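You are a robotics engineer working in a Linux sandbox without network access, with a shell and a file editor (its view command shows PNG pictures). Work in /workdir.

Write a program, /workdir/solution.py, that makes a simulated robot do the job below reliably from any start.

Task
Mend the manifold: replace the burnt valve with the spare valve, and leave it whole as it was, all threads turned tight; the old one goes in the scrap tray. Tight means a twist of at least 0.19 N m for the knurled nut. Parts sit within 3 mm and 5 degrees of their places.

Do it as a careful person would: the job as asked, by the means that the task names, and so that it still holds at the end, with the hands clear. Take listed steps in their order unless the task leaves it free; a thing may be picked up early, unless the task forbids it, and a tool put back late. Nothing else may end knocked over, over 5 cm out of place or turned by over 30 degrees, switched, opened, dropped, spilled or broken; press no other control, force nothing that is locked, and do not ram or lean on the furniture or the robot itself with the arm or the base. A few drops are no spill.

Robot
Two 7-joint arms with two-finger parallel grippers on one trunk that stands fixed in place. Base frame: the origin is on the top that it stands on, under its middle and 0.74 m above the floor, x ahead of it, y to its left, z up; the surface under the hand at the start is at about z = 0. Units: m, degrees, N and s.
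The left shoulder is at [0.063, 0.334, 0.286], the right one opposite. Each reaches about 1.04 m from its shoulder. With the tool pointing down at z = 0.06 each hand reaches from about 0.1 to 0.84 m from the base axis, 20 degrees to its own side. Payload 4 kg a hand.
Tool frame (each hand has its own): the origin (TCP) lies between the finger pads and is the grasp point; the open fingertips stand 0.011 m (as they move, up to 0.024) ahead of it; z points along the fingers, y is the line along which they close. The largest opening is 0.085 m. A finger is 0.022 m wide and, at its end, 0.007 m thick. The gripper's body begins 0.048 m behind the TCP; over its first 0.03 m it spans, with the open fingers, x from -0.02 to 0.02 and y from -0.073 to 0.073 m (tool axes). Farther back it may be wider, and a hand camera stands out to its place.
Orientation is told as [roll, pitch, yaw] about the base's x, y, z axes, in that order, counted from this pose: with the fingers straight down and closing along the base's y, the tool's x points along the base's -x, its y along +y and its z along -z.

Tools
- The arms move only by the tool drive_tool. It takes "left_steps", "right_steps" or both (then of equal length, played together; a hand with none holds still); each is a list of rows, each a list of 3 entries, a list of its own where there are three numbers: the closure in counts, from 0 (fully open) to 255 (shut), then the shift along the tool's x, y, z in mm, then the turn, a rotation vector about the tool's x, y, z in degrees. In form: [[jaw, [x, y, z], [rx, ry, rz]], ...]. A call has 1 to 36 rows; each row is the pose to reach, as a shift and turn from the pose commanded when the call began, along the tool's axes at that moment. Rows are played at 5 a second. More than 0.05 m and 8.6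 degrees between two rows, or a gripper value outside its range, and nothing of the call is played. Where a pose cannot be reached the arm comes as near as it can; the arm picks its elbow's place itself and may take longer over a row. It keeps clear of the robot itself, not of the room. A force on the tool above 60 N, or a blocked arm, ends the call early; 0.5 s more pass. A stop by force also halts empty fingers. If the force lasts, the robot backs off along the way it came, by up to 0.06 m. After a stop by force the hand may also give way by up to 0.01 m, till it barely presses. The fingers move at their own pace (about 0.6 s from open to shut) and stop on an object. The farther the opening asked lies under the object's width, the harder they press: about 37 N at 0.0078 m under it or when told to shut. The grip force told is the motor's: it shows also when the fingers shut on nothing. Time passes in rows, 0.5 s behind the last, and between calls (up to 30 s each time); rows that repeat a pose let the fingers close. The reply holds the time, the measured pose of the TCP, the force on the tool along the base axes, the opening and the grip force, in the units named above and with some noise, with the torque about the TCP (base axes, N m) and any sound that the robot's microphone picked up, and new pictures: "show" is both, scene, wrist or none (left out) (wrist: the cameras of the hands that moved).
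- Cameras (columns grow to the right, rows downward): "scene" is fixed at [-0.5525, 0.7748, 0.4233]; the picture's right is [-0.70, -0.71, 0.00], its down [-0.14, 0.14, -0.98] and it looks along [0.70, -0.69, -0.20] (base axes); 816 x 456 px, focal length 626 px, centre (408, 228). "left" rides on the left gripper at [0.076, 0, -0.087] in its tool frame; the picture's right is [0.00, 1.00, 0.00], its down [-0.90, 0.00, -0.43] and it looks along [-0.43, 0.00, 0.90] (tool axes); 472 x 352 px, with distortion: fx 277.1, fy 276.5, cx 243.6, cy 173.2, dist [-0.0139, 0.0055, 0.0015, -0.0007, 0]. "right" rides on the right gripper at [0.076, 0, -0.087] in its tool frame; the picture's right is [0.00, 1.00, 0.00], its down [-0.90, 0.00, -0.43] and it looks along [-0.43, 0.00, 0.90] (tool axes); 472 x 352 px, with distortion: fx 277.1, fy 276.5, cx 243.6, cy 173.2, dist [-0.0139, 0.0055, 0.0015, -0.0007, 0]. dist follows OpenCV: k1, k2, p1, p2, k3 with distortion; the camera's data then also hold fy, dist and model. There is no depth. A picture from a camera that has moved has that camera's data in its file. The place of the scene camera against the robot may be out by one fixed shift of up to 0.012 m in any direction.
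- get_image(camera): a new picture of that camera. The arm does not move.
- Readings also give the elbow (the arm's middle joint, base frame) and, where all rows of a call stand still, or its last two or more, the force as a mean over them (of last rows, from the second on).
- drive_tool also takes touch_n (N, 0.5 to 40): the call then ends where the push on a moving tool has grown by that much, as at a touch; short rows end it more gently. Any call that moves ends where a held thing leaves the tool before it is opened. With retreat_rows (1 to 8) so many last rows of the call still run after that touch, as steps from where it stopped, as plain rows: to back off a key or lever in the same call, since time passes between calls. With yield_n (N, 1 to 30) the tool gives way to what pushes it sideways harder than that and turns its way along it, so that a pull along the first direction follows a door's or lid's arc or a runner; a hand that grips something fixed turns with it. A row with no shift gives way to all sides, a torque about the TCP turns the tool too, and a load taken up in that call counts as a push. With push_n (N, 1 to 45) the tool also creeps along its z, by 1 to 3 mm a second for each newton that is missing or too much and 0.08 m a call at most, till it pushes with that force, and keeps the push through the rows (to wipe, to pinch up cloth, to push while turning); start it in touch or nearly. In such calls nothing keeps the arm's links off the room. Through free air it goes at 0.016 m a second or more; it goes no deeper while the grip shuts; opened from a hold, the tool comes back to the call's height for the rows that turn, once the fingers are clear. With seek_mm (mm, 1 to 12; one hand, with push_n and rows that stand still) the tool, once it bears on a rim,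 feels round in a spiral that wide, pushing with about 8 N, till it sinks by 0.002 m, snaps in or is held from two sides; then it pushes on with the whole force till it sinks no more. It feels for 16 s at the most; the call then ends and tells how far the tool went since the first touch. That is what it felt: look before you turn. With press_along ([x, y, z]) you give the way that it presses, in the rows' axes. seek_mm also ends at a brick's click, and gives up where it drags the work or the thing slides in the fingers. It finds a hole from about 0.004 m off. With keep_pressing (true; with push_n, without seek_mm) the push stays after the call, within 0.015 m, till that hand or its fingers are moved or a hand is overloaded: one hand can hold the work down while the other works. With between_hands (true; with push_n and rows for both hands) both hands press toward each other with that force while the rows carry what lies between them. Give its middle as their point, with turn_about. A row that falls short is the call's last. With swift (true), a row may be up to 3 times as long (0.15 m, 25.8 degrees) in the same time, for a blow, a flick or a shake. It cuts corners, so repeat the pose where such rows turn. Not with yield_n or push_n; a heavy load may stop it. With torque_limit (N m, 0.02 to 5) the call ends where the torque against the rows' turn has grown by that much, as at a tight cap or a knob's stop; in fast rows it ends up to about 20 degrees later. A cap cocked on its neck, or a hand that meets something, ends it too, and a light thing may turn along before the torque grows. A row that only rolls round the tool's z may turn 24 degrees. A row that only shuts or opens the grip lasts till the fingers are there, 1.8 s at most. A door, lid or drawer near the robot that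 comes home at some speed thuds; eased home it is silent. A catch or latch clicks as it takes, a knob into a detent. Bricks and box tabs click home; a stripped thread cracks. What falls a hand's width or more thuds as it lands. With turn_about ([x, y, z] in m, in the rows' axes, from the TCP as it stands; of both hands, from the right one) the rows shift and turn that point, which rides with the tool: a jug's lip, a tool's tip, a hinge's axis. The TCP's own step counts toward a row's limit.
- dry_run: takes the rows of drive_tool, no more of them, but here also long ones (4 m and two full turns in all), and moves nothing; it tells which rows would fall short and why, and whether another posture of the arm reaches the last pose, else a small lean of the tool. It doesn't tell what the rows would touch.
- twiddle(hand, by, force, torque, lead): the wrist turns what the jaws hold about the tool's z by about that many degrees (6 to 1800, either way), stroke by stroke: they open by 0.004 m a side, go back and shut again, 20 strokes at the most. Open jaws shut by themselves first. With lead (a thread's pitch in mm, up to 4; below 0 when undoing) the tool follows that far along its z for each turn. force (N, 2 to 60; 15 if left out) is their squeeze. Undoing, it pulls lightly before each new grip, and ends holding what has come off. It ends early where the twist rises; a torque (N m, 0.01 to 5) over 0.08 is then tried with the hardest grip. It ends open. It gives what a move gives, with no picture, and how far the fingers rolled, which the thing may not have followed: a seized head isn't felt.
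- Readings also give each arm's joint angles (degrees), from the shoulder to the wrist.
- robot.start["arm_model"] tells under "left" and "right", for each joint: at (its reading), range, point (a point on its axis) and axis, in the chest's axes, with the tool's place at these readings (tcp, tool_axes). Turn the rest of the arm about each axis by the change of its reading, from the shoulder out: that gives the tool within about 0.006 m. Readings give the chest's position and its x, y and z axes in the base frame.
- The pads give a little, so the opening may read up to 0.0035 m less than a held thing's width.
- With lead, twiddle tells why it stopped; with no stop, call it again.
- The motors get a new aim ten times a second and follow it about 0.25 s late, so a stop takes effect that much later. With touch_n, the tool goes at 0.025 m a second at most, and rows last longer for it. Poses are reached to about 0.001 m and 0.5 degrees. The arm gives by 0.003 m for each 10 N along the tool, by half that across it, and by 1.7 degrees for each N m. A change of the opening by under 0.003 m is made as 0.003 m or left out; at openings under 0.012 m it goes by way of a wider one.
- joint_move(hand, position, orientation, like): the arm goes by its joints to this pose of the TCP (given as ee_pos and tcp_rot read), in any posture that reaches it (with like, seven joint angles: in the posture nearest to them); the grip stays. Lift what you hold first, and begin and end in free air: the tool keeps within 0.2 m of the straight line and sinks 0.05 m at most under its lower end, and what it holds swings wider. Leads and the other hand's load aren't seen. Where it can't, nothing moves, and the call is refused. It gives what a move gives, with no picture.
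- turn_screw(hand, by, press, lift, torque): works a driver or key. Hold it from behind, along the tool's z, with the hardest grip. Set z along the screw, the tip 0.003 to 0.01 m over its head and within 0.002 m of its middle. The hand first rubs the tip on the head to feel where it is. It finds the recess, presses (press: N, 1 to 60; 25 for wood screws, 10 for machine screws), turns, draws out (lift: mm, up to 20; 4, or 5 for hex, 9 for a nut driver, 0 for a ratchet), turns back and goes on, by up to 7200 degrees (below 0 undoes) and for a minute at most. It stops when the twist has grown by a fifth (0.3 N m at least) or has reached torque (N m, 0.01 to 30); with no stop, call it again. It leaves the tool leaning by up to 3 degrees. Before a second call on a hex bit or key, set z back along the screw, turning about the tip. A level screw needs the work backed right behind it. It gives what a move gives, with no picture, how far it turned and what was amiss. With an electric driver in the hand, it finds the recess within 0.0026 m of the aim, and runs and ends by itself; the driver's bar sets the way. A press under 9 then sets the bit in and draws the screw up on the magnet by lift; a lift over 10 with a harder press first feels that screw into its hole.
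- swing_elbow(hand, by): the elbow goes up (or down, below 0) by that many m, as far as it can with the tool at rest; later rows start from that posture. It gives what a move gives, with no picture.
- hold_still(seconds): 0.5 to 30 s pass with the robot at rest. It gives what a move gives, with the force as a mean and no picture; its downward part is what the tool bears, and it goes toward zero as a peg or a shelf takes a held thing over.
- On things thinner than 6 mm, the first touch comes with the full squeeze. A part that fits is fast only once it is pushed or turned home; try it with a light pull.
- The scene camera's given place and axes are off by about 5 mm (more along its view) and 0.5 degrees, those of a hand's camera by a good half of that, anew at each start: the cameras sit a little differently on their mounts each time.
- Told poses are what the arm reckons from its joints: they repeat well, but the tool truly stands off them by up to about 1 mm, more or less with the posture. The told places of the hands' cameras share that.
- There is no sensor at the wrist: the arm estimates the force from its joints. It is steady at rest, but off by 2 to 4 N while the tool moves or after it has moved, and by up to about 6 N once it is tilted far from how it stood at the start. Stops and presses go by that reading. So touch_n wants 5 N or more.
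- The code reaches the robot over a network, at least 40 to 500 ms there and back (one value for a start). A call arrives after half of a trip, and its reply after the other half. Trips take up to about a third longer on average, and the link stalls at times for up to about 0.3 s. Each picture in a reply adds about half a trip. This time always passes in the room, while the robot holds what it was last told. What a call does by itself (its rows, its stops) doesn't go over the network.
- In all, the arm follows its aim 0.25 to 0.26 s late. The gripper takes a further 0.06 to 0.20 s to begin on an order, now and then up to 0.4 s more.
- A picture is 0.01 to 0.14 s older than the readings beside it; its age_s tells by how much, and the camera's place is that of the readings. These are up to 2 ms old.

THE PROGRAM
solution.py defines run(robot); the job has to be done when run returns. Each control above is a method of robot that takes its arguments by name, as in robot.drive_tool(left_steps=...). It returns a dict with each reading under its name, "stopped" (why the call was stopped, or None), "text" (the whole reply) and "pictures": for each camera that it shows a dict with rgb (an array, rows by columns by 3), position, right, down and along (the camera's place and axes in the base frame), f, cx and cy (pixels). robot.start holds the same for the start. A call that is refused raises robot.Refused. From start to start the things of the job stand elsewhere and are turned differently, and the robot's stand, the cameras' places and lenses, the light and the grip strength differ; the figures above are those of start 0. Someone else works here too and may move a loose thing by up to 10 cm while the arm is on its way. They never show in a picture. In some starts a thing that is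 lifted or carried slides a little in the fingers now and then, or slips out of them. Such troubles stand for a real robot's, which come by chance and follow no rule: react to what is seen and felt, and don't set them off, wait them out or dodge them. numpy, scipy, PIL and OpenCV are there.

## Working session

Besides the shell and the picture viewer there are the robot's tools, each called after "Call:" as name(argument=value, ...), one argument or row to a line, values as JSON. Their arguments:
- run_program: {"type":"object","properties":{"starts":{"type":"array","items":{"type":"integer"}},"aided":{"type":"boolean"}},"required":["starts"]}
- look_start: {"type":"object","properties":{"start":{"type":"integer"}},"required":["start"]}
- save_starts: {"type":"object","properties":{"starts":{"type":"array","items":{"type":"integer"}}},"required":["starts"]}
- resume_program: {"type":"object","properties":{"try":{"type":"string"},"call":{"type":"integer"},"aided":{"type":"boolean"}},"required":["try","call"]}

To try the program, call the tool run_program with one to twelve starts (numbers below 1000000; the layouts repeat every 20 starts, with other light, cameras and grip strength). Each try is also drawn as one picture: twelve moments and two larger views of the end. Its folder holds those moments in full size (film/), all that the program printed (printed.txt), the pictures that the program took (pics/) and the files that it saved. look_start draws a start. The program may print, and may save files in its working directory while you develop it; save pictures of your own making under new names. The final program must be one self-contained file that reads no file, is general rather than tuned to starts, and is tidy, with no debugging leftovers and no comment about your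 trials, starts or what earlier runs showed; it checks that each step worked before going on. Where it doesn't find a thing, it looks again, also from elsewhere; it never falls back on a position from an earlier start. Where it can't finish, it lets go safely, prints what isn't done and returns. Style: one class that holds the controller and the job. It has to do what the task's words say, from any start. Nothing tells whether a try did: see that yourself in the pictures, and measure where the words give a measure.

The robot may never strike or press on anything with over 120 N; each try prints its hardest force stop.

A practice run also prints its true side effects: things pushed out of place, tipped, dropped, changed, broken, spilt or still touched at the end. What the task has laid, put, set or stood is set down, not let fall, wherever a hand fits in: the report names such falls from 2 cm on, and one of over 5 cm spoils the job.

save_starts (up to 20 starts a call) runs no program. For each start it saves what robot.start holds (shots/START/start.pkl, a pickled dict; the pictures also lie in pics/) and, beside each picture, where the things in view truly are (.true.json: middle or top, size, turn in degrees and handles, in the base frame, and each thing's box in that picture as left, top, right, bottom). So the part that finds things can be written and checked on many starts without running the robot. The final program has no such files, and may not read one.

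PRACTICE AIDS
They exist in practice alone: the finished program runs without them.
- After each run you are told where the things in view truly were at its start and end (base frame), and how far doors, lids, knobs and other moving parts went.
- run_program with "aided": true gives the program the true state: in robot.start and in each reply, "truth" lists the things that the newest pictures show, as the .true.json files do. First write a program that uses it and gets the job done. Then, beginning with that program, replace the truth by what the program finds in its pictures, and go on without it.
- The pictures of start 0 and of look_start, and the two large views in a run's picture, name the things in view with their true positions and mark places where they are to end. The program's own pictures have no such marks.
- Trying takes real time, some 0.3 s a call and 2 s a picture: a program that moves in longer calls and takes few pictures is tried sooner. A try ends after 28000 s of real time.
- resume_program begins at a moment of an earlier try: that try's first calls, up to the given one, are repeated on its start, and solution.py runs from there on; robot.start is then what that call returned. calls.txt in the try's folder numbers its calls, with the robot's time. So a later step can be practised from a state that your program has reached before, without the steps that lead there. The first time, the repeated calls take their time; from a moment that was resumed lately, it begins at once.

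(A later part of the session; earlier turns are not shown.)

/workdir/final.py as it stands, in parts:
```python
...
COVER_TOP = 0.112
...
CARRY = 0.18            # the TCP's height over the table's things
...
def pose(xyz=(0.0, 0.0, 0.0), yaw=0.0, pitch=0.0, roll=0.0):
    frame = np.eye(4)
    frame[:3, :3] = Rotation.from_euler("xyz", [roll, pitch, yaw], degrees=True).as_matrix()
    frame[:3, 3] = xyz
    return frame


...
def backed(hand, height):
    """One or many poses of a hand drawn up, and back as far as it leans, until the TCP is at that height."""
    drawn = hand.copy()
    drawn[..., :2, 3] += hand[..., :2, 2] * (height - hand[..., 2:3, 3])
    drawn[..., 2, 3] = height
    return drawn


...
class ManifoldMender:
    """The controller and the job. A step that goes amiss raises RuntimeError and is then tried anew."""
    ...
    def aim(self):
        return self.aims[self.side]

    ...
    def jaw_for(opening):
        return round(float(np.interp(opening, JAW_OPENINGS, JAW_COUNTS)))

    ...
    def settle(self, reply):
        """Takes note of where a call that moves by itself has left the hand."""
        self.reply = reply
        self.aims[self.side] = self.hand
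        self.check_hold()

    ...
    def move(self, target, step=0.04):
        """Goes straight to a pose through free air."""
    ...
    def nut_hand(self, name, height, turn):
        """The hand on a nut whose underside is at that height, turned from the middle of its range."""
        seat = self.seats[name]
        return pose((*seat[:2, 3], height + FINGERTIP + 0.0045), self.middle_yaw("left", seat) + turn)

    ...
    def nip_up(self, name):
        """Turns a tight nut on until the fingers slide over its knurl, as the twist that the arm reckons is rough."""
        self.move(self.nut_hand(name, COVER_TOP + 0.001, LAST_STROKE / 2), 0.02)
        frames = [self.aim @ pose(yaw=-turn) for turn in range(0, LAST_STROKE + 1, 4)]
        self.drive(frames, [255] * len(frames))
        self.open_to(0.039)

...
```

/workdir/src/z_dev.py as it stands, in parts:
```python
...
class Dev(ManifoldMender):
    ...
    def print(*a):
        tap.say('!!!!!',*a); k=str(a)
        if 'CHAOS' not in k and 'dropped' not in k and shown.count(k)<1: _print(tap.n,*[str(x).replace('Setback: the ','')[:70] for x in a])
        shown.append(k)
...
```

Call:
run_program(
  starts=[124,25,180,181,182,183,184,185,186,187,188,189],
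)

```text
start 124: the program ran to its end; ended at 1562 s after 1029 calls; force stops 0; side effects: none; picture: runs/046_start124/film.png
truly, at the start (base frame, m): grey valve middle [0.24, -0.061, 0.037], turned -90.0 degrees; spare valve middle [0.185, -0.271, 0.009], turned 85.0 degrees; feed plate middle [0.24, -0.044, 0.07], turned -90.0 degrees; grey valve middle [0.24, -0.061, 0.087], turned -90.0 degrees; end cover middle [0.24, -0.05, 0.104], turned -90.0 degrees; knurled nut middle [0.24, -0.022, 0.12], turned -90.0 degrees; knurled nut middle [0.24, -0.078, 0.12], turned -90.0 degrees; burnt valve middle [0.24, -0.061, 0.053], turned -90.0 degrees; scrap tray top [0.27, 0.2, 0.004], turned -90.0 degrees; valve leaflet middle [0.55, -0.107, 0.133], turned -90.0 degrees; scrap tray middle [0.27, 0.2, 0.015], turned -90.0 degrees
truly, at the end (base frame, m): grey valve middle [0.24, -0.061, 0.037], turned -90.0 degrees; spare valve middle [0.24, -0.06, 0.053], turned -90.0 degrees; feed plate middle [0.24, -0.045, 0.07], turned -90.0 degrees; grey valve middle [0.24, -0.061, 0.087], turned -90.0 degrees; end cover middle [0.239, -0.051, 0.104], turned -90.0 degrees; knurled nut middle [0.24, -0.022, 0.12], turned -118.0 degrees; knurled nut middle [0.054, 0.02, 0.013], turned 147.0 degrees; burnt valve middle [0.269, 0.198, 0.013], turned 90.0 degrees; scrap tray top [0.27, 0.2, 0.004], turned -90.0 degrees
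Setback: the spare valve slipped out of the fingers.
Setback: the second nut slipped out of the fingers.
Setback: the second nut lies where no hand can get at it.
Setback: the fingers did not close on the second nut.
Setback: the second nut lies where no hand can get at it.
Setback: the second nut lies where no hand can get at it.
Setback: the second nut lies where no hand can get at it.
Setback: the hand did not get where it was sent.
Setback: the second nut lies where no hand can get at it.
Setback: the hand did not get where it was sent.
Setback: the second nut lies where no hand can get at it.
Not done: screwing on the second nut.

start 25: the program ran to its end; ended at 896 s after 329 calls; force stops 0; side effects: none; picture: runs/046_start25/film.png
truly, at the start (base frame, m): grey valve middle [0.24, -0.061, 0.037], turned -90.0 degrees; spare valve middle [0.123, -0.183, 0.009], turned 129.0 degrees; feed plate middle [0.24, -0.044, 0.07], turned -90.0 degrees; grey valve middle [0.24, -0.061, 0.087], turned -90.0 degrees; end cover middle [0.24, -0.05, 0.104], turned -90.0 degrees; knurled nut middle [0.24, -0.022, 0.12], turned -90.0 degrees; knurled nut middle [0.24, -0.078, 0.12], turned -90.0 degrees; burnt valve middle [0.24, -0.061, 0.053], turned -90.0 degrees; valve leaflet middle [0.498, 0.047, 0.133], turned -72.0 degrees; scrap tray middle [0.27, 0.2, 0.015], turned -90.0 degrees
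truly, at the end (base frame, m): grey valve middle [0.24, -0.061, 0.037], turned -90.0 degrees; spare valve middle [0.24, -0.061, 0.053], turned -90.0 degrees; feed plate middle [0.241, -0.045, 0.07], turned -90.0 degrees; grey valve middle [0.24, -0.061, 0.087], turned -90.0 degrees; end cover middle [0.24, -0.051, 0.104], turned -90.0 degrees; knurled nut middle [0.24, -0.022, 0.12], turned -118.0 degrees; knurled nut middle [0.24, -0.078, 0.12], turned -124.0 degrees; burnt valve middle [0.269, 0.2, 0.013], turned -90.0 degrees; scrap tray top [0.27, 0.2, 0.004], turned -90.0 degrees; valve leaflet middle [0.498, 0.047, 0.133], turned -72.0 degrees; scrap tray middle [0.27, 0.2, 0.015], turned -90.0 degrees
The manifold is mended.

start 180: the program ran to its end; ended at 1259 s after 490 calls; force stops 0; side effects: none; picture: runs/046_start180/film.png
truly, at the start (base frame, m): grey valve middle [0.24, -0.161, 0.037], turned -90.0 degrees; spare valve middle [0.219, -0.52, 0.009], turned -152.0 degrees; feed plate middle [0.24, -0.144, 0.07], turned -90.0 degrees; grey valve middle [0.24, -0.161, 0.087], turned -90.0 degrees; end cover middle [0.24, -0.15, 0.104], turned -90.0 degrees; knurled nut middle [0.24, -0.122, 0.12], turned -90.0 degrees; knurled nut middle [0.24, -0.178, 0.12], turned -90.0 degrees; burnt valve middle [0.24, -0.161, 0.053], turned -90.0 degrees; scrap tray top [0.27, 0.1, 0.004], turned -90.0 degrees; valve leaflet middle [0.561, 0.025, 0.133], turned -97.0 degrees; scrap tray middle [0.27, 0.1, 0.015], turned -90.0 degrees
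truly, at the end (base frame, m): grey valve middle [0.24, -0.161, 0.037], turned -90.0 degrees; spare valve middle [0.239, -0.16, 0.053], turned -90.0 degrees; feed plate middle [0.239, -0.144, 0.07], turned -90.0 degrees; grey valve middle [0.239, -0.161, 0.087], turned -90.0 degrees; end cover middle [0.24, -0.15, 0.104], turned -90.0 degrees; knurled nut middle [0.24, -0.122, 0.12], turned -92.0 degrees; knurled nut middle [0.24, -0.178, 0.12], turned 112.0 degrees; burnt valve middle [0.269, 0.101, 0.013], turned 90.0 degrees; scrap tray top [0.27, 0.1, 0.004], turned -90.0 degrees; scrap tray middle [0.27, 0.1, 0.015], turned -90.0 degrees; valve leaflet middle [0.561, 0.025, 0.133], turned -97.0 degrees
Setback: the manifold could not be measured.
Setback: the manifold could not be measured.
Setback: the spare valve slipped out of the fingers.
Setback: the grey valve slipped out of the fingers.
Setback: the spare valve slipped out of the fingers.
The manifold is mended.

start 181: the program ran to its end; ended at 831 s after 315 calls; force stops 0; side effects: none; picture: runs/046_start181/film.png
truly, at the start (base frame, m): grey valve middle [0.24, -0.061, 0.037], turned -90.0 degrees; spare valve middle [0.233, -0.268, 0.009], turned 7.0 degrees; feed plate middle [0.24, -0.044, 0.07], turned -90.0 degrees; grey valve middle [0.24, -0.061, 0.087], turned -90.0 degrees; end cover middle [0.24, -0.05, 0.104], turned -90.0 degrees; knurled nut middle [0.24, -0.022, 0.12], turned -90.0 degrees; knurled nut middle [0.24, -0.078, 0.12], turned -90.0 degrees; burnt valve middle [0.24, -0.061, 0.053], turned -90.0 degrees; scrap tray top [0.27, 0.2, 0.004], turned -90.0 degrees; valve leaflet middle [0.586, -0.107, 0.133], turned -81.0 degrees; scrap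 tray middle [0.27, 0.2, 0.015], turned -90.0 degrees
truly, at the end (base frame, m): grey valve middle [0.24, -0.061, 0.037], turned -90.0 degrees; spare valve middle [0.24, -0.061, 0.053], turned -90.0 degrees; feed plate middle [0.24, -0.045, 0.07], turned -90.0 degrees; grey valve middle [0.241, -0.061, 0.087], turned -90.0 degrees; end cover middle [0.24, -0.051, 0.104], turned -90.0 degrees; knurled nut middle [0.24, -0.022, 0.12], turned -118.0 degrees; knurled nut middle [0.24, -0.078, 0.12], turned -124.0 degrees; burnt valve middle [0.27, 0.2, 0.013], turned -90.0 degrees; scrap tray top [0.27, 0.2, 0.004], turned -90.0 degrees; scrap tray middle [0.27, 0.2, 0.015], turned -90.0 degrees; valve leaflet middle [0.586, -0.107, 0.133], turned -81.0 degrees
Setback: the end cover slipped out of the fingers.
Setback: the grey valve slipped out of the fingers.
The manifold is mended.

start 182: the program ran to its end; ended at 815 s after 339 calls; force stops 0; side effects: none; picture: runs/046_start182/film.png
truly, at the start (base frame, m): grey valve middle [0.24, -0.161, 0.037], turned -90.0 degrees; spare valve middle [0.224, -0.343, 0.009], turned -28.0 degrees; feed plate middle [0.24, -0.144, 0.07], turned -90.0 degrees; grey valve middle [0.24, -0.161, 0.087], turned -90.0 degrees; end cover middle [0.24, -0.15, 0.104], turned -90.0 degrees; knurled nut middle [0.24, -0.122, 0.12], turned -90.0 degrees; knurled nut middle [0.24, -0.178, 0.12], turned -90.0 degrees; burnt valve middle [0.24, -0.161, 0.053], turned -90.0 degrees; valve leaflet middle [0.533, -0.007, 0.133], turned -91.0 degrees; scrap tray middle [0.27, 0.1, 0.015], turned -90.0 degrees
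truly, at the end (base frame, m): grey valve middle [0.24, -0.161, 0.037], turned -90.0 degrees; spare valve middle [0.24, -0.161, 0.053], turned -90.0 degrees; feed plate middle [0.24, -0.145, 0.07], turned -90.0 degrees; grey valve middle [0.24, -0.16, 0.087], turned -90.0 degrees; end cover middle [0.241, -0.15, 0.104], turned -90.0 degrees; knurled nut middle [0.24, -0.122, 0.12], turned -122.0 degrees; knurled nut middle [0.24, -0.178, 0.12], turned 111.0 degrees; burnt valve middle [0.271, 0.1, 0.013], turned -90.0 degrees; scrap tray top [0.27, 0.1, 0.004], turned -90.0 degrees; scrap tray middle [0.27, 0.1, 0.015], turned -90.0 degrees; valve leaflet middle [0.533, -0.007, 0.133], turned -91.0 degrees
The manifold is mended.

start 183: the program ran to its end; ended at 843 s after 332 calls; force stops 0; side effects: none; picture: runs/046_start183/film.png
truly, at the start (base frame, m): grey valve middle [0.19, -0.061, 0.037], turned -90.0 degrees; spare valve middle [0.288, -0.257, 0.009], turned -108.0 degrees; feed plate middle [0.19, -0.044, 0.07], turned -90.0 degrees; grey valve middle [0.19, -0.061, 0.087], turned -90.0 degrees; end cover middle [0.19, -0.05, 0.104], turned -90.0 degrees; knurled nut middle [0.19, -0.022, 0.12], turned -90.0 degrees; knurled nut middle [0.19, -0.078, 0.12], turned -90.0 degrees; burnt valve middle [0.19, -0.061, 0.053], turned -90.0 degrees; scrap tray top [0.22, 0.2, 0.004], turned -90.0 degrees; valve leaflet middle [0.473, 0.071, 0.133], turned -86.0 degrees; scrap tray middle [0.22, 0.2, 0.015], turned -90.0 degrees
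truly, at the end (base frame, m): grey valve middle [0.19, -0.061, 0.037], turned -90.0 degrees; spare valve middle [0.191, -0.061, 0.053], turned -90.0 degrees; feed plate middle [0.189, -0.044, 0.07], turned -90.0 degrees; grey valve middle [0.189, -0.061, 0.087], turned -90.0 degrees; end cover middle [0.19, -0.051, 0.104], turned -90.0 degrees; knurled nut middle [0.19, -0.022, 0.12], turned -125.0 degrees; knurled nut middle [0.19, -0.078, 0.12], turned 109.0 degrees; burnt valve middle [0.228, 0.188, 0.013], turned 90.0 degrees; scrap tray top [0.22, 0.2, 0.004], turned -90.0 degrees; valve leaflet middle [0.473, 0.071, 0.133], turned -86.0 degrees; scrap tray middle [0.22, 0.2, 0.015], turned -90.0 degrees
The manifold is mended.

start 184: the program ran to its end; ended at 923 s after 351 calls; force stops 0; side effects: none; picture: runs/046_start184/film.png
truly, at the start (base frame, m): grey valve middle [0.24, -0.061, 0.037], turned -90.0 degrees; spare valve middle [0.185, -0.271, 0.009], turned 85.0 degrees; feed plate middle [0.24, -0.044, 0.07], turned -90.0 degrees; grey valve middle [0.24, -0.061, 0.087], turned -90.0 degrees; end cover middle [0.24, -0.05, 0.104], turned -90.0 degrees; knurled nut middle [0.24, -0.022, 0.12], turned -90.0 degrees; knurled nut middle [0.24, -0.078, 0.12], turned -90.0 degrees; burnt valve middle [0.24, -0.061, 0.053], turned -90.0 degrees; scrap tray top [0.27, 0.2, 0.004], turned -90.0 degrees; valve leaflet middle [0.55, -0.107, 0.133], turned -90.0 degrees; scrap tray middle [0.27, 0.2, 0.015], turned -90.0 degrees
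truly, at the end (base frame, m): grey valve middle [0.24, -0.061, 0.037], turned -90.0 degrees; spare valve middle [0.241, -0.061, 0.053], turned -90.0 degrees; feed plate middle [0.24, -0.044, 0.07], turned -90.0 degrees; grey valve middle [0.24, -0.061, 0.087], turned -90.0 degrees; end cover middle [0.24, -0.051, 0.104], turned -90.0 degrees; knurled nut middle [0.24, -0.022, 0.12], turned -93.0 degrees; knurled nut middle [0.24, -0.078, 0.12], turned -124.0 degrees; burnt valve middle [0.27, 0.2, 0.013], turned 90.0 degrees; scrap tray top [0.27, 0.2, 0.004], turned -90.0 degrees; valve leaflet middle [0.55, -0.107, 0.133], turned -90.0 degrees; scrap tray middle [0.27, 0.2, 0.015], turned -90.0 degrees
The manifold is mended.

start 185: the program ran to its end; ended at 870 s after 340 calls; force stops 0; side effects: none; picture: runs/046_start185/film.png
truly, at the start (base frame, m): grey valve middle [0.24, -0.06, 0.037], turned -90.0 degrees; spare valve middle [0.123, -0.183, 0.009], turned 129.0 degrees; feed plate middle [0.24, -0.044, 0.07], turned -90.0 degrees; grey valve middle [0.24, -0.061, 0.087], turned -90.0 degrees; end cover middle [0.24, -0.05, 0.104], turned -90.0 degrees; knurled nut middle [0.24, -0.022, 0.12], turned -90.0 degrees; knurled nut middle [0.24, -0.078, 0.12], turned -90.0 degrees; burnt valve middle [0.24, -0.06, 0.053], turned -90.0 degrees; scrap tray top [0.27, 0.2, 0.004], turned -90.0 degrees; valve leaflet middle [0.498, 0.048, 0.133], turned -72.0 degrees; scrap tray middle [0.27, 0.2, 0.015], turned -90.0 degrees
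truly, at the end (base frame, m): grey valve middle [0.24, -0.061, 0.037], turned -90.0 degrees; spare valve middle [0.24, -0.06, 0.053], turned -90.0 degrees; feed plate middle [0.241, -0.044, 0.07], turned -90.0 degrees; grey valve middle [0.24, -0.061, 0.087], turned -90.0 degrees; end cover middle [0.24, -0.051, 0.104], turned -90.0 degrees; knurled nut middle [0.24, -0.022, 0.12], turned -119.0 degrees; knurled nut middle [0.24, -0.078, 0.12], turned -123.0 degrees; burnt valve middle [0.271, 0.198, 0.013], turned -90.0 degrees; scrap tray top [0.27, 0.2, 0.004], turned -90.0 degrees; valve leaflet middle [0.498, 0.048, 0.133], turned -72.0 degrees; scrap tray middle [0.27, 0.2, 0.015], turned -90.0 degrees
Setback: the spare valve slipped out of the fingers.
The manifold is mended.

start 186: the program ran to its end; ended at 859 s after 326 calls; force stops 0; side effects: none; picture: runs/046_start186/film.png
truly, at the start (base frame, m): grey valve middle [0.24, -0.111, 0.037], turned -90.0 degrees; spare valve middle [0.189, -0.26, 0.009], turned 149.0 degrees; feed plate middle [0.24, -0.094, 0.07], turned -90.0 degrees; grey valve middle [0.24, -0.111, 0.087], turned -90.0 degrees; end cover middle [0.24, -0.1, 0.104], turned -90.0 degrees; knurled nut middle [0.24, -0.072, 0.12], turned -90.0 degrees; knurled nut middle [0.24, -0.128, 0.12], turned -90.0 degrees; burnt valve middle [0.24, -0.111, 0.053], turned -90.0 degrees; scrap tray top [0.27, 0.15, 0.004], turned -90.0 degrees; valve leaflet middle [0.505, -0.026, 0.133], turned -73.0 degrees; scrap tray middle [0.27, 0.15, 0.015], turned -90.0 degrees
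truly, at the end (base frame, m): grey valve middle [0.24, -0.111, 0.037], turned -90.0 degrees; spare valve middle [0.24, -0.111, 0.053], turned -90.0 degrees; feed plate middle [0.24, -0.095, 0.07], turned -90.0 degrees; grey valve middle [0.24, -0.111, 0.087], turned -90.0 degrees; end cover middle [0.24, -0.101, 0.104], turned -90.0 degrees; knurled nut middle [0.24, -0.072, 0.12], turned -119.0 degrees; knurled nut middle [0.24, -0.128, 0.12], turned -126.0 degrees; burnt valve middle [0.269, 0.149, 0.013], turned -90.0 degrees; scrap tray top [0.27, 0.15, 0.004], turned -90.0 degrees; valve leaflet middle [0.505, -0.026, 0.133], turned -73.0 degrees; scrap tray middle [0.27, 0.15, 0.015], turned -90.0 degrees
The manifold is mended.

start 187: the program ran to its end; ended at 850 s after 353 calls; force stops 0; side effects: none; picture: runs/046_start187/film.png
truly, at the start (base frame, m): grey valve middle [0.24, -0.061, 0.037], turned -90.0 degrees; spare valve middle [0.143, -0.213, 0.009], turned 22.0 degrees; feed plate middle [0.24, -0.044, 0.07], turned -90.0 degrees; grey valve middle [0.24, -0.061, 0.087], turned -90.0 degrees; end cover middle [0.24, -0.05, 0.104], turned -90.0 degrees; knurled nut middle [0.24, -0.022, 0.12], turned -90.0 degrees; knurled nut middle [0.24, -0.078, 0.12], turned -90.0 degrees; burnt valve middle [0.24, -0.061, 0.053], turned -90.0 degrees; valve leaflet middle [0.575, -0.088, 0.133], turned -85.0 degrees; scrap tray middle [0.27, 0.2, 0.015], turned -90.0 degrees
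truly, at the end (base frame, m): grey valve middle [0.24, -0.061, 0.037], turned -90.0 degrees; spare valve middle [0.24, -0.061, 0.053], turned -90.0 degrees; feed plate middle [0.24, -0.045, 0.07], turned -90.0 degrees; grey valve middle [0.24, -0.061, 0.087], turned -90.0 degrees; end cover middle [0.24, -0.051, 0.104], turned -90.0 degrees; knurled nut middle [0.24, -0.022, 0.12], turned -118.0 degrees; knurled nut middle [0.24, -0.078, 0.12], turned -126.0 degrees; burnt valve middle [0.27, 0.2, 0.013], turned 90.0 degrees; scrap tray top [0.27, 0.2, 0.004], turned -90.0 degrees; valve leaflet middle [0.575, -0.088, 0.133], turned -85.0 degrees; scrap tray middle [0.27, 0.2, 0.015], turned -90.0 degrees
Setback: the grey valve slipped out of the fingers.
Setback: the feed plate slipped out of the fingers.
The manifold is mended.

start 188: the program ran to its end; ended at 866 s after 358 calls; force stops 0; side effects: none; picture: runs/046_start188/film.png
truly, at the start (base frame, m): grey valve middle [0.24, -0.161, 0.037], turned -90.0 degrees; spare valve middle [0.242, -0.471, 0.009], turned 86.0 degrees; feed plate middle [0.24, -0.144, 0.07], turned -90.0 degrees; grey valve middle [0.24, -0.161, 0.087], turned -90.0 degrees; end cover middle [0.24, -0.15, 0.104], turned -90.0 degrees; knurled nut middle [0.24, -0.122, 0.12], turned -90.0 degrees; knurled nut middle [0.24, -0.178, 0.12], turned -90.0 degrees; burnt valve middle [0.24, -0.161, 0.053], turned -90.0 degrees; scrap tray top [0.27, 0.1, 0.004], turned -90.0 degrees; valve leaflet middle [0.609, -0.201, 0.133], turned -91.0 degrees; scrap tray middle [0.27, 0.1, 0.015], turned -90.0 degrees
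truly, at the end (base frame, m): grey valve middle [0.24, -0.161, 0.037], turned -90.0 degrees; spare valve middle [0.239, -0.161, 0.053], turned -90.0 degrees; feed plate middle [0.24, -0.145, 0.07], turned -90.0 degrees; grey valve middle [0.24, -0.161, 0.087], turned -90.0 degrees; end cover middle [0.24, -0.151, 0.104], turned -90.0 degrees; knurled nut middle [0.24, -0.122, 0.12], turned -120.0 degrees; knurled nut middle [0.24, -0.178, 0.12], turned 113.0 degrees; burnt valve middle [0.27, 0.098, 0.013], turned -90.0 degrees; scrap tray top [0.27, 0.1, 0.004], turned -90.0 degrees; scrap tray middle [0.27, 0.1, 0.015], turned -90.0 degrees; valve leaflet middle [0.609, -0.201, 0.133], turned -91.0 degrees
The manifold is mended.

start 189: the program ran to its end; ended at 798 s after 337 calls; force stops 0; side effects: none; picture: runs/046_start189/film.png
truly, at the start (base frame, m): grey valve middle [0.19, -0.161, 0.037], turned -90.0 degrees; spare valve middle [0.234, -0.307, 0.009], turned -39.0 degrees; feed plate middle [0.19, -0.144, 0.07], turned -90.0 degrees; grey valve middle [0.19, -0.161, 0.087], turned -90.0 degrees; end cover middle [0.19, -0.15, 0.104], turned -90.0 degrees; knurled nut middle [0.19, -0.122, 0.12], turned -90.0 degrees; knurled nut middle [0.19, -0.178, 0.12], turned -90.0 degrees; burnt valve middle [0.19, -0.161, 0.053], turned -90.0 degrees; scrap tray top [0.22, 0.1, 0.004], turned -90.0 degrees; valve leaflet middle [0.55, -0.141, 0.133], turned -96.0 degrees
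truly, at the end (base frame, m): grey valve middle [0.19, -0.161, 0.037], turned -90.0 degrees; spare valve middle [0.19, -0.161, 0.053], turned -90.0 degrees; feed plate middle [0.19, -0.145, 0.07], turned -90.0 degrees; grey valve middle [0.19, -0.161, 0.087], turned -90.0 degrees; end cover middle [0.19, -0.151, 0.104], turned -90.0 degrees; knurled nut middle [0.19, -0.122, 0.12], turned 112.0 degrees; knurled nut middle [0.19, -0.178, 0.12], turned 104.0 degrees; burnt valve middle [0.22, 0.099, 0.013], turned -90.0 degrees; scrap tray top [0.22, 0.1, 0.004], turned -90.0 degrees; scrap tray middle [0.22, 0.1, 0.015], turned -90.0 degrees; valve leaflet middle [0.55, -0.141, 0.133], turned -96.0 degrees
The manifold is mended.
```

View /workdir/runs/046_start124/film.png

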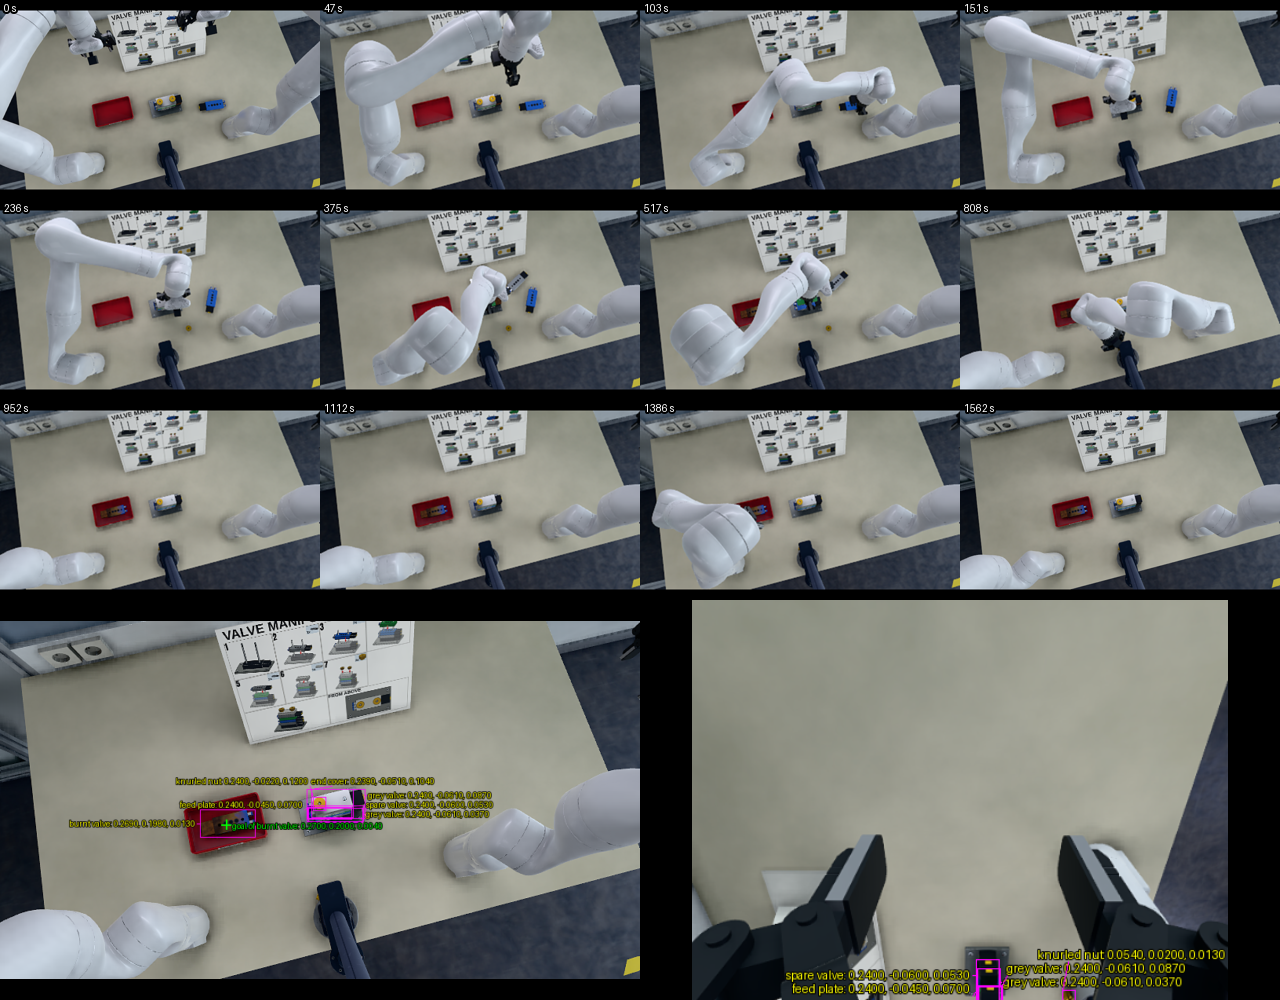

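```bash
cd /workdir && cat > x15.py <<'EOF'

def run(robot):
    d=ManifoldMender(robot); d.flip=0
    def nuts():
        for cam in ('left','scene'):
            r=robot.get_image(camera=cam)
            c=[t for t in r['truth'] if t['name']=='knurled nut']
            if len(c)==2: break
        return c
    for i,t in enumerate(nuts()):
        xy=np.array(t['centre'][:2])
        def yaw():
            k=[u for u in robot.get_image(camera='left')['truth'] if u['name']=='knurled nut']
            u=min(k,key=lambda u:norm(np.array(u['centre'][:2])-xy)); return int(u['yaw'])
        d.seats['n']=pose((*xy,COVER_TOP))
        d.jaws['left']=d.jaw_for(0.038)
        home=d.nut_hand('n',COVER_TOP+0.001,0)
        d.move(backed(d.aim,max(d.aim[2,3],CARRY))); d.move(backed(home,CARRY)); d.move(home,0.02)
        out=[yaw()]
        for k in range(3):
            d.nip_up('n'); out.append(yaw())
        d.move(home,0.02)
        d.settle(robot.twiddle(hand='left',by=360,force=20,torque=0.5,lead=1.0)); d.jaws['left']=d.jaw_for(0.039)
        print('nut',xy,'as left, after three more last strokes:',*out,'after 0.5 N m:',yaw())
        d.move(backed(d.aim,CARRY))
EOF
cat final.py x15.py > solution.py && python3 -c "import solution"; cat rp.py | head -50; sed -n '/    def measure_manifold/,/    def on_rods/p;/    def attempt/,/    def run/p' final.py
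```

```text
"""replay a run's own program on its logged replies; save the controller's state at every mishap"""
import sys,pickle,glob,os,json,copy,io
import numpy as np
from PIL import Image
def load(run):
    L=pickle.load(open(f'/workdir/runs/{run}/calls.pkl','rb'))
    fs=sorted(glob.glob(f'/workdir/runs/{run}/pics/*.png'),key=lambda f:int(os.path.basename(f).split('_')[0]))
    q={c:[f for f in fs if f.endswith(c+'.png')] for c in('left','right','scene')}
    for name,k,r in L:
        if isinstance(r,dict):
            for c,p in r['pictures'].items():
                p['file']=q[c].pop(0); p['rgb']=np.array(Image.open(p['file']).convert('RGB'))
    return L
class End(BaseException): pass
class Replay:
    class Refused(Exception): pass
    def __init__(s,L): s.L=L; s.i=0; s.start=L[0][2]
    def __getattr__(s,name):
        def call(**k):
            s.i+=1
            if s.i>=len(s.L): raise End
            n,kk,r=s.L[s.i]
            if n!=name: print('DIVERGED',s.i,n,name); raise End
            if isinstance(r,str): raise s.Refused(r)
            return r
        return call
if __name__=='__main__':
    run=sys.argv[1]; L=load(run); out=f'/workdir/states/{run}'; os.makedirs(out,exist_ok=True); os.chdir(out)
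    G={'__name__':'sol'}; exec(open(f'/workdir/runs/{run}/solution.py').read(),G)
    R=Replay(L); D=G['Dev']
    def save(s,tag):
        d={k:v for k,v in vars(s).items() if k not in('robot','models','cells','fits','rng')}
        f=f'{R.i}_{tag}.pkl'
        if not os.path.exists(f): pickle.dump(d,open(f,'wb'))
    for m in ('plan_spot','plan_grasp','plan_drag','search','see_on_rods','still_there'):
        def wrap(m=m,f=getattr(D,m)):
            def g(s,*a): save(s,m); return f(s,*a)
            return g
        setattr(D,m,wrap())
    G['_print']=lambda *a:None
    try: G['run'](R)
    except End: pass
    print(run,'replayed to',R.i,'of',len(L))
    def measure_manifold(self):
        """Looks at the manifold from all round, which gives both its exact place and the camera's."""
        rough = self.places["manifold"]
        middle = self.middle_yaw("left", rough)
        views = []
        self.travel(pose((*rough[:2, 3], 0.23), middle - 135))
        for height, yaw in ((0.23, -135), (0.155, -135), (0.155, -45), (0.155, 45), (0.155, 135), (0.23, 45)):
            self.move(pose((*rough[:2, 3], height), middle + yaw))
            views.append(self.look())
        fits = []
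        for turn in (0, 180):
            self.mounts["left"] = np.eye(4)
            fit = self.fit(views, "manifold", rough @ pose(yaw=turn), (0.005, 0.005, 0, 0, 0, 4),
                           (14, 10, 6, 4, 3, 2, 2), calibrate=True)
            fits.append(Record(**vars(fit), mount=self.mounts["left"]))
        best = max(fits, key=lambda fit: fit.edges + fit.colours)
        if best.edges < 0.65:
            self.mounts["left"] = np.eye(4)
            raise RuntimeError("the manifold could not be measured")
        del self.places["manifold"]
        self.places["foot"], self.mounts["left"] = best.frame, best.mount
        self.flip = 0 if abs(wrapped(heading(best.frame) - middle)) < 120 else 180
        self.seats = {name: raised(best.frame, STACK_FOOT + level * PLATE_PITCH) for level, name in enumerate(STACK)}
        self.seats.update({name: best.frame @ pose((x, 0, COVER_TOP)) for name, x in NUTS.items()})
        self.places.update(self.seats)
        self.seats[SPARE] = self.seats[SCRAP]

    def on_rods(self, name):
    def attempt(self, action, name):
        """Carries a step out, and after a mishap finds the part again and goes on from there."""
        for count in range(9):
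            try:
                if count:
                    self.make_safe()
                    if name in self.places and self.seats:
                        self.search(name)
                    self.use("left")
                self.untwist()
                action(*filter(None, [name]))
                return True
            except (RuntimeError, ValueError, self.robot.Refused) as mishap:
                print(f"Setback: {mishap}.")
        return False

    def run(self):
```

Call:
resume_program(
  try="046_start184",
  call=351,
  aided=true,
)

```text
start 184: the program ran to its end; ended at 1042 s after 41 calls; force stops 0; side effects: none; picture: runs/047_start184/film.png
truly, at the start (base frame, m): grey valve middle [0.24, -0.061, 0.037], turned -90.0 degrees; spare valve middle [0.185, -0.271, 0.009], turned 85.0 degrees; feed plate middle [0.24, -0.044, 0.07], turned -90.0 degrees; grey valve middle [0.24, -0.061, 0.087], turned -90.0 degrees; end cover middle [0.24, -0.05, 0.104], turned -90.0 degrees; knurled nut middle [0.24, -0.022, 0.12], turned -90.0 degrees; knurled nut middle [0.24, -0.078, 0.12], turned -90.0 degrees; burnt valve middle [0.24, -0.061, 0.053], turned -90.0 degrees; scrap tray top [0.27, 0.2, 0.004], turned -90.0 degrees; valve leaflet middle [0.55, -0.107, 0.133], turned -90.0 degrees; scrap tray middle [0.27, 0.2, 0.015], turned -90.0 degrees
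truly, at the end (base frame, m): grey valve middle [0.24, -0.061, 0.037], turned -90.0 degrees; spare valve middle [0.241, -0.061, 0.053], turned -90.0 degrees; feed plate middle [0.24, -0.044, 0.07], turned -90.0 degrees; grey valve middle [0.24, -0.061, 0.087], turned -90.0 degrees; end cover middle [0.24, -0.051, 0.104], turned -90.0 degrees; knurled nut middle [0.24, -0.022, 0.12], turned -97.0 degrees; knurled nut middle [0.24, -0.078, 0.12], turned -129.0 degrees; burnt valve middle [0.27, 0.2, 0.013], turned 90.0 degrees; scrap tray top [0.27, 0.2, 0.004], turned -90.0 degrees; valve leaflet middle [0.55, -0.107, 0.133], turned -90.0 degrees; scrap tray middle [0.27, 0.2, 0.015], turned -90.0 degrees
nut [ 0.24  -0.022] as left, after three more last strokes: -93 -94 -94 -95 after 0.5 N m: -97
nut [ 0.24  -0.078] as left, after three more last strokes: -124 -124 -125 -126 after 0.5 N m: -129
```

Call:
resume_program(
  try="046_start180",
  call=490,
  aided=true,
)

```text
start 180: the program crashed; ended at 1362 s after 28 calls; force stops 0; side effects: none; picture: runs/048_start180/film.png
truly, at the start (base frame, m): grey valve middle [0.24, -0.161, 0.037], turned -90.0 degrees; spare valve middle [0.219, -0.52, 0.009], turned -152.0 degrees; feed plate middle [0.24, -0.144, 0.07], turned -90.0 degrees; grey valve middle [0.24, -0.161, 0.087], turned -90.0 degrees; end cover middle [0.24, -0.15, 0.104], turned -90.0 degrees; knurled nut middle [0.24, -0.122, 0.12], turned -90.0 degrees; knurled nut middle [0.24, -0.178, 0.12], turned -90.0 degrees; burnt valve middle [0.24, -0.161, 0.053], turned -90.0 degrees; scrap tray top [0.27, 0.1, 0.004], turned -90.0 degrees; valve leaflet middle [0.561, 0.025, 0.133], turned -97.0 degrees; scrap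 tray middle [0.27, 0.1, 0.015], turned -90.0 degrees
truly, at the end (base frame, m): grey valve middle [0.24, -0.161, 0.037], turned -90.0 degrees; spare valve middle [0.239, -0.16, 0.053], turned -90.0 degrees; feed plate middle [0.239, -0.144, 0.07], turned -90.0 degrees; grey valve middle [0.239, -0.161, 0.087], turned -90.0 degrees; end cover middle [0.24, -0.15, 0.104], turned -90.0 degrees; knurled nut middle [0.24, -0.122, 0.12], turned -103.0 degrees; knurled nut middle [0.24, -0.178, 0.12], turned 112.0 degrees; burnt valve middle [0.269, 0.101, 0.013], turned 90.0 degrees; scrap tray top [0.27, 0.1, 0.004], turned -90.0 degrees; scrap tray middle [0.27, 0.1, 0.015], turned -90.0 degrees; valve leaflet middle [0.561, 0.025, 0.133], turned -97.0 degrees
nut [ 0.24  -0.122] as left, after three more last strokes: -92 -97 -98 -98 after 0.5 N m: -103
Traceback (most recent call last):
  File "solution.py", line 1591, in run
    d.move(backed(d.aim,max(d.aim[2,3],CARRY))); d.move(backed(home,CARRY)); d.move(home,0.02)
                                                 ~~~~~~^^^^^^^^^^^^^^^^^^^^
  File "solution.py", line 318, in move
    raise RuntimeError("the hand did not get where it was sent")
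RuntimeError: the hand did not get where it was sent
```

```bash
cd /workdir && cp old/final046.py solution.py && echo restored
```

```text
restored
```

```bash
cd /workdir && ls runs/046_start180/pics | head -70 | tr '\n' ' '; cat runs/046_start180/pics/$(ls runs/046_start180/pics | grep json | sed -n 6p); echo; sed -n '/    def make_view/,/    def project/p;/    def look(self/,/    def solids/p;/    def survey/,/    def claim_ground/p;/    def make_ready/,/    def attempt/p' final.py; sed -n 1,75p runs/046_start180/calls.txt | awk '{printf "%s:%s:%s ",$1,$2,$4}'
```

```text
000_left.json 000_left.png 000_right.json 000_right.png 000_scene.json 000_scene.png 007_right.json 007_right.png 011_left.json 011_left.png 016_left.json 016_left.png 020_left.json 020_left.png 025_left.json 025_left.png 029_left.json 029_left.png 031_left.json 031_left.png 034_left.json 034_left.png 036_left.json 036_left.png 039_left.json 039_left.png 042_left.json 042_left.png 045_right.json 045_right.png 049_left.json 049_left.png 053_left.json 053_left.png 057_left.json 057_left.png 062_left.json 062_left.png 066_left.json 066_left.png 068_left.json 068_left.png 071_left.json 071_left.png 073_left.json 073_left.png 076_left.json 076_left.png 078_left.json 078_left.png 081_right.json 081_right.png 084_left.json 084_left.png 088_left.json 088_left.png 092_left.json 092_left.png 096_left.json 096_left.png 100_left.json 100_left.png 102_left.json 102_left.png 104_left.json 104_left.png 107_left.json 107_left.png 109_left.json 109_left.png {"position": [0.2787, -0.0173, 0.4469], "right": [-1.0, -0.0031, -0.0009], "down": [-0.0033, 0.9036, 0.4283], "along": [-0.0005, 0.4283, -0.9036], "f": 277.1, "cx": 243.6, "cy": 173.2, "fy": 276.5, "dist": [-0.0139, 0.0055, 0.0015, -0.0007, 0], "model": "radial",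 "age_s": 0.091}
    def make_view(self, side, reply):
        """A hand camera's picture, with every pixel sorted by its colour against the table's."""
        picture = reply["pictures"][side]
        camera = pose(picture["position"])
        camera[:3, :3] = Rotation.from_matrix(
            np.transpose([picture["right"], picture["down"], picture["along"]])).as_matrix()
        view = Record(side=side, camera=camera, hand=self.pose_in(reply, side), lens=picture)
        rgb = np.asarray(picture["rgb"], np.float32)
        logs = np.log(cv2.GaussianBlur(rgb, (0, 0), 0.8) + 8)
        tint = np.dstack([logs.mean(axis=2), logs[..., 0] - logs[..., 1], logs[..., 2] - logs[..., 1]])
        fingers = self.finger_mask(view, reply[side + "_opening"], rgb.shape[:2])
        table = self.table_tint(view, tint, fingers)
        light, red, blue = np.moveaxis(tint - table, 2, 0)
        cool = cv2.GaussianBlur(blue - 0.6 * red, (0, 0), 1.0)
        rules = [(HIDDEN, fingers), (RED, red > 0.9), (GREEN, (red < -0.25) & (blue < -0.1)),
                 (BLUE, blue - red > np.where(light > -1.45, 0.75, 1.25)), (BRASS, (blue < -0.85) & (light > -1.75)),
                 (DARK, light < -1.45), (GREY, cool > 0.05), (BRASS, (rgb[..., 0] > 228) & (light > 0.15)),
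                 (BROWN, cool < -0.2), (TABLE, light > -0.8)]
        view.labels = np.select([test for _, test in rules], [label for label, _ in rules], DARK).astype(np.uint8)
        balanced = cv2.GaussianBlur(rgb, (0, 0), 0.6) / np.exp(table[0] + [table[1], 0, table[2]]).astype(np.float32)
        view.tone = balanced @ np.float32([[1 / 3, 1, -0.6], [1 / 3, -1, -0.6], [1 / 3, 0, 1.2]])
        return view

    def finger_mask(self, view, opening, shape):
        mask = np.zeros(shape, np.uint8)
        inner, outer = opening / 2 - 0.0005, opening / 2 + 0.012
        profile = (inner + 0.004, 0.016), (outer + 0.006, 0.0), (0.075, 0.035), (0.075, 0.07), (0.01, 0.06)
        for sign in (-1, 1):
            pad = [(x, sign * y, z) for x, y, z in product((-0.013, 0.013), (inner, outer), (-0.025, 0.016))]
            links = [(x, sign * y, z) for x in (-0.02, 0.02) for y, z in profile]
            for piece in (pad, links):
                pixels = self.project(view, placed(view.hand, np.array(piece)))
                cv2.fillConvexPoly(mask, cv2.convexHull(np.round(pixels).astype(np.int32)), 1)
        return cv2.dilate(mask, np.ones((5, 5), np.uint8)) > 0

    def table_tint(self, view, tint, fingers):
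        """The table's brightness and tint in this picture: the commonest ones where the table must be."""
        estimate = self.tints.get(view.side)
        if estimate is None:
            ground = np.array(list(product(np.arange(0.1, 0.36, 0.005), np.arange(-0.7, 0.7, 0.005), [0.0])))
            pixels = self.project(view, ground)
            usable = self.sample(~fingers, pixels, False)
            estimate = np.median([self.sample(tint[..., i], pixels, 0)[usable] for i in range(3)], axis=1)
        values = tint[~fingers][::7]
        for _ in range(6):
            alike = (np.abs(values - estimate) < (0.5, 0.03, 0.04)).all(axis=1)
            if alike.sum() > 300:
                estimate = np.median(values[alike], axis=0)
        self.tints.setdefault(view.side, estimate)
        return estimate

    def project(self, view, points, mount=None):
    def look(self):
        """Takes a picture with the working hand at rest, and notes the bare table that it shows."""
        self.drive([self.aim], show="wrist")
        view = self.make_view(self.side, self.reply)
        bare = cv2.erode(np.uint8(view.labels == TABLE), np.ones((3, 3), np.uint8))
        _, patches, sizes, _ = cv2.connectedComponentsWithStats(bare)
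        bare = (bare > 0) & (sizes[patches, cv2.CC_STAT_AREA] > 3000)
        self.ground |= self.sample(bare, self.project(view, self.cells), False)
        return view

    def solids(self, *ignored):
    def survey(self):
        """Finds the manifold, the tray and the spare valve, maps the free table, and measures the manifold."""
        sightings = {name: [] for name in ("manifold", TRAY, SPARE)}
        for count, view in enumerate(self.post_views(), 1):
            for name, found in sightings.items():
                found += filter(None, [self.locate(view, name)])
            if count >= 5 and all(sightings.values()):
                break
        for name, found in sightings.items():
            if not found:
                raise RuntimeError(f"the {name} was not found")
            self.places[name] = max(found, key=lambda seen: seen.score).frame
            self.claim_ground(name)
        self.use("left")
        self.measure_manifold()

    def claim_ground(self, name):
    def make_ready(self, name):
        """Moves a part that the left hand cannot take with the plain grip to where it can."""
        hold = self.plan_grasp(name)
        if hold is None or self.side != "left" or not np.allclose(hold, self.plain_hold(), atol=1e-3):
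            self.pick_up(name)
            self.park()
        self.use("left")

    def make_safe(self):
        """Sets down whatever is held and draws the open hand back."""
        if self.held:
            self.rise()
            self.park()
        if self.aim[2, 3] < CARRY - 0.002:
            self.open_to(self.opening + 0.012)
            self.rise()
        self.open_to(0.07)

    def attempt(self, action, name):
1:1.5:drive_tool 2:2.7:drive_tool 3:9.0:joint_move 4:19.0:joint_move 5:20.0:drive_tool 6:21.7:dry_run 7:27.3:drive_tool 8:28.3:drive_tool 9:32.1:dry_run 10:34.6:drive_tool 11:36.4:drive_tool 12:37.4:drive_tool 13:41.8:dry_run 14:44.3:drive_tool 15:46.0:drive_tool 16:49.1:dry_run 17:49.5:dry_run 18:51.9:drive_tool 19:52.9:drive_tool 20:61.0:drive_tool 21:62.0:drive_tool 22:63.0:drive_tool 23:64.4:drive_tool 24:65.4:drive_tool 25:68.7:drive_tool 26:69.9:drive_tool 27:73.3:drive_tool 28:74.3:drive_tool 29:77.6:drive_tool 30:78.6:drive_tool 31:82.0:drive_tool 32:83.0:drive_tool 33:87.0:drive_tool 34:88.0:drive_tool 35:89.5:dry_run 36:92.7:drive_tool 37:93.7:drive_tool 38:97.1:dry_run 39:98.9:drive_tool 40:99.9:drive_tool 41:103.6:dry_run 42:106.2:drive_tool 43:107.9:drive_tool 44:110.9:dry_run 45:111.2:dry_run 46:113.6:drive_tool 47:114.6:drive_tool 48:122.5:drive_tool 49:123.5:drive_tool 50:124.5:drive_tool 51:126.0:drive_tool 52:127.0:drive_tool 53:130.4:drive_tool 54:131.4:drive_tool 55:134.7:drive_tool 56:135.7:drive_tool 57:139.1:drive_tool 58:140.1:drive_tool 59:143.5:drive_tool 60:144.5:drive_tool 61:148.7:drive_tool 62:149.8:drive_tool 63:151.6:dry_run 64:154.8:drive_tool 65:155.8:drive_tool 66:160.0:dry_run 67:161.8:drive_tool 68:162.8:drive_tool 69:166.6:dry_run 70:168.6:drive_tool 71:169.6:drive_tool 72:172.1:dry_run 73:172.4:dry_run 74:175.0:drive_tool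 75:176.0:drive_tool 
```

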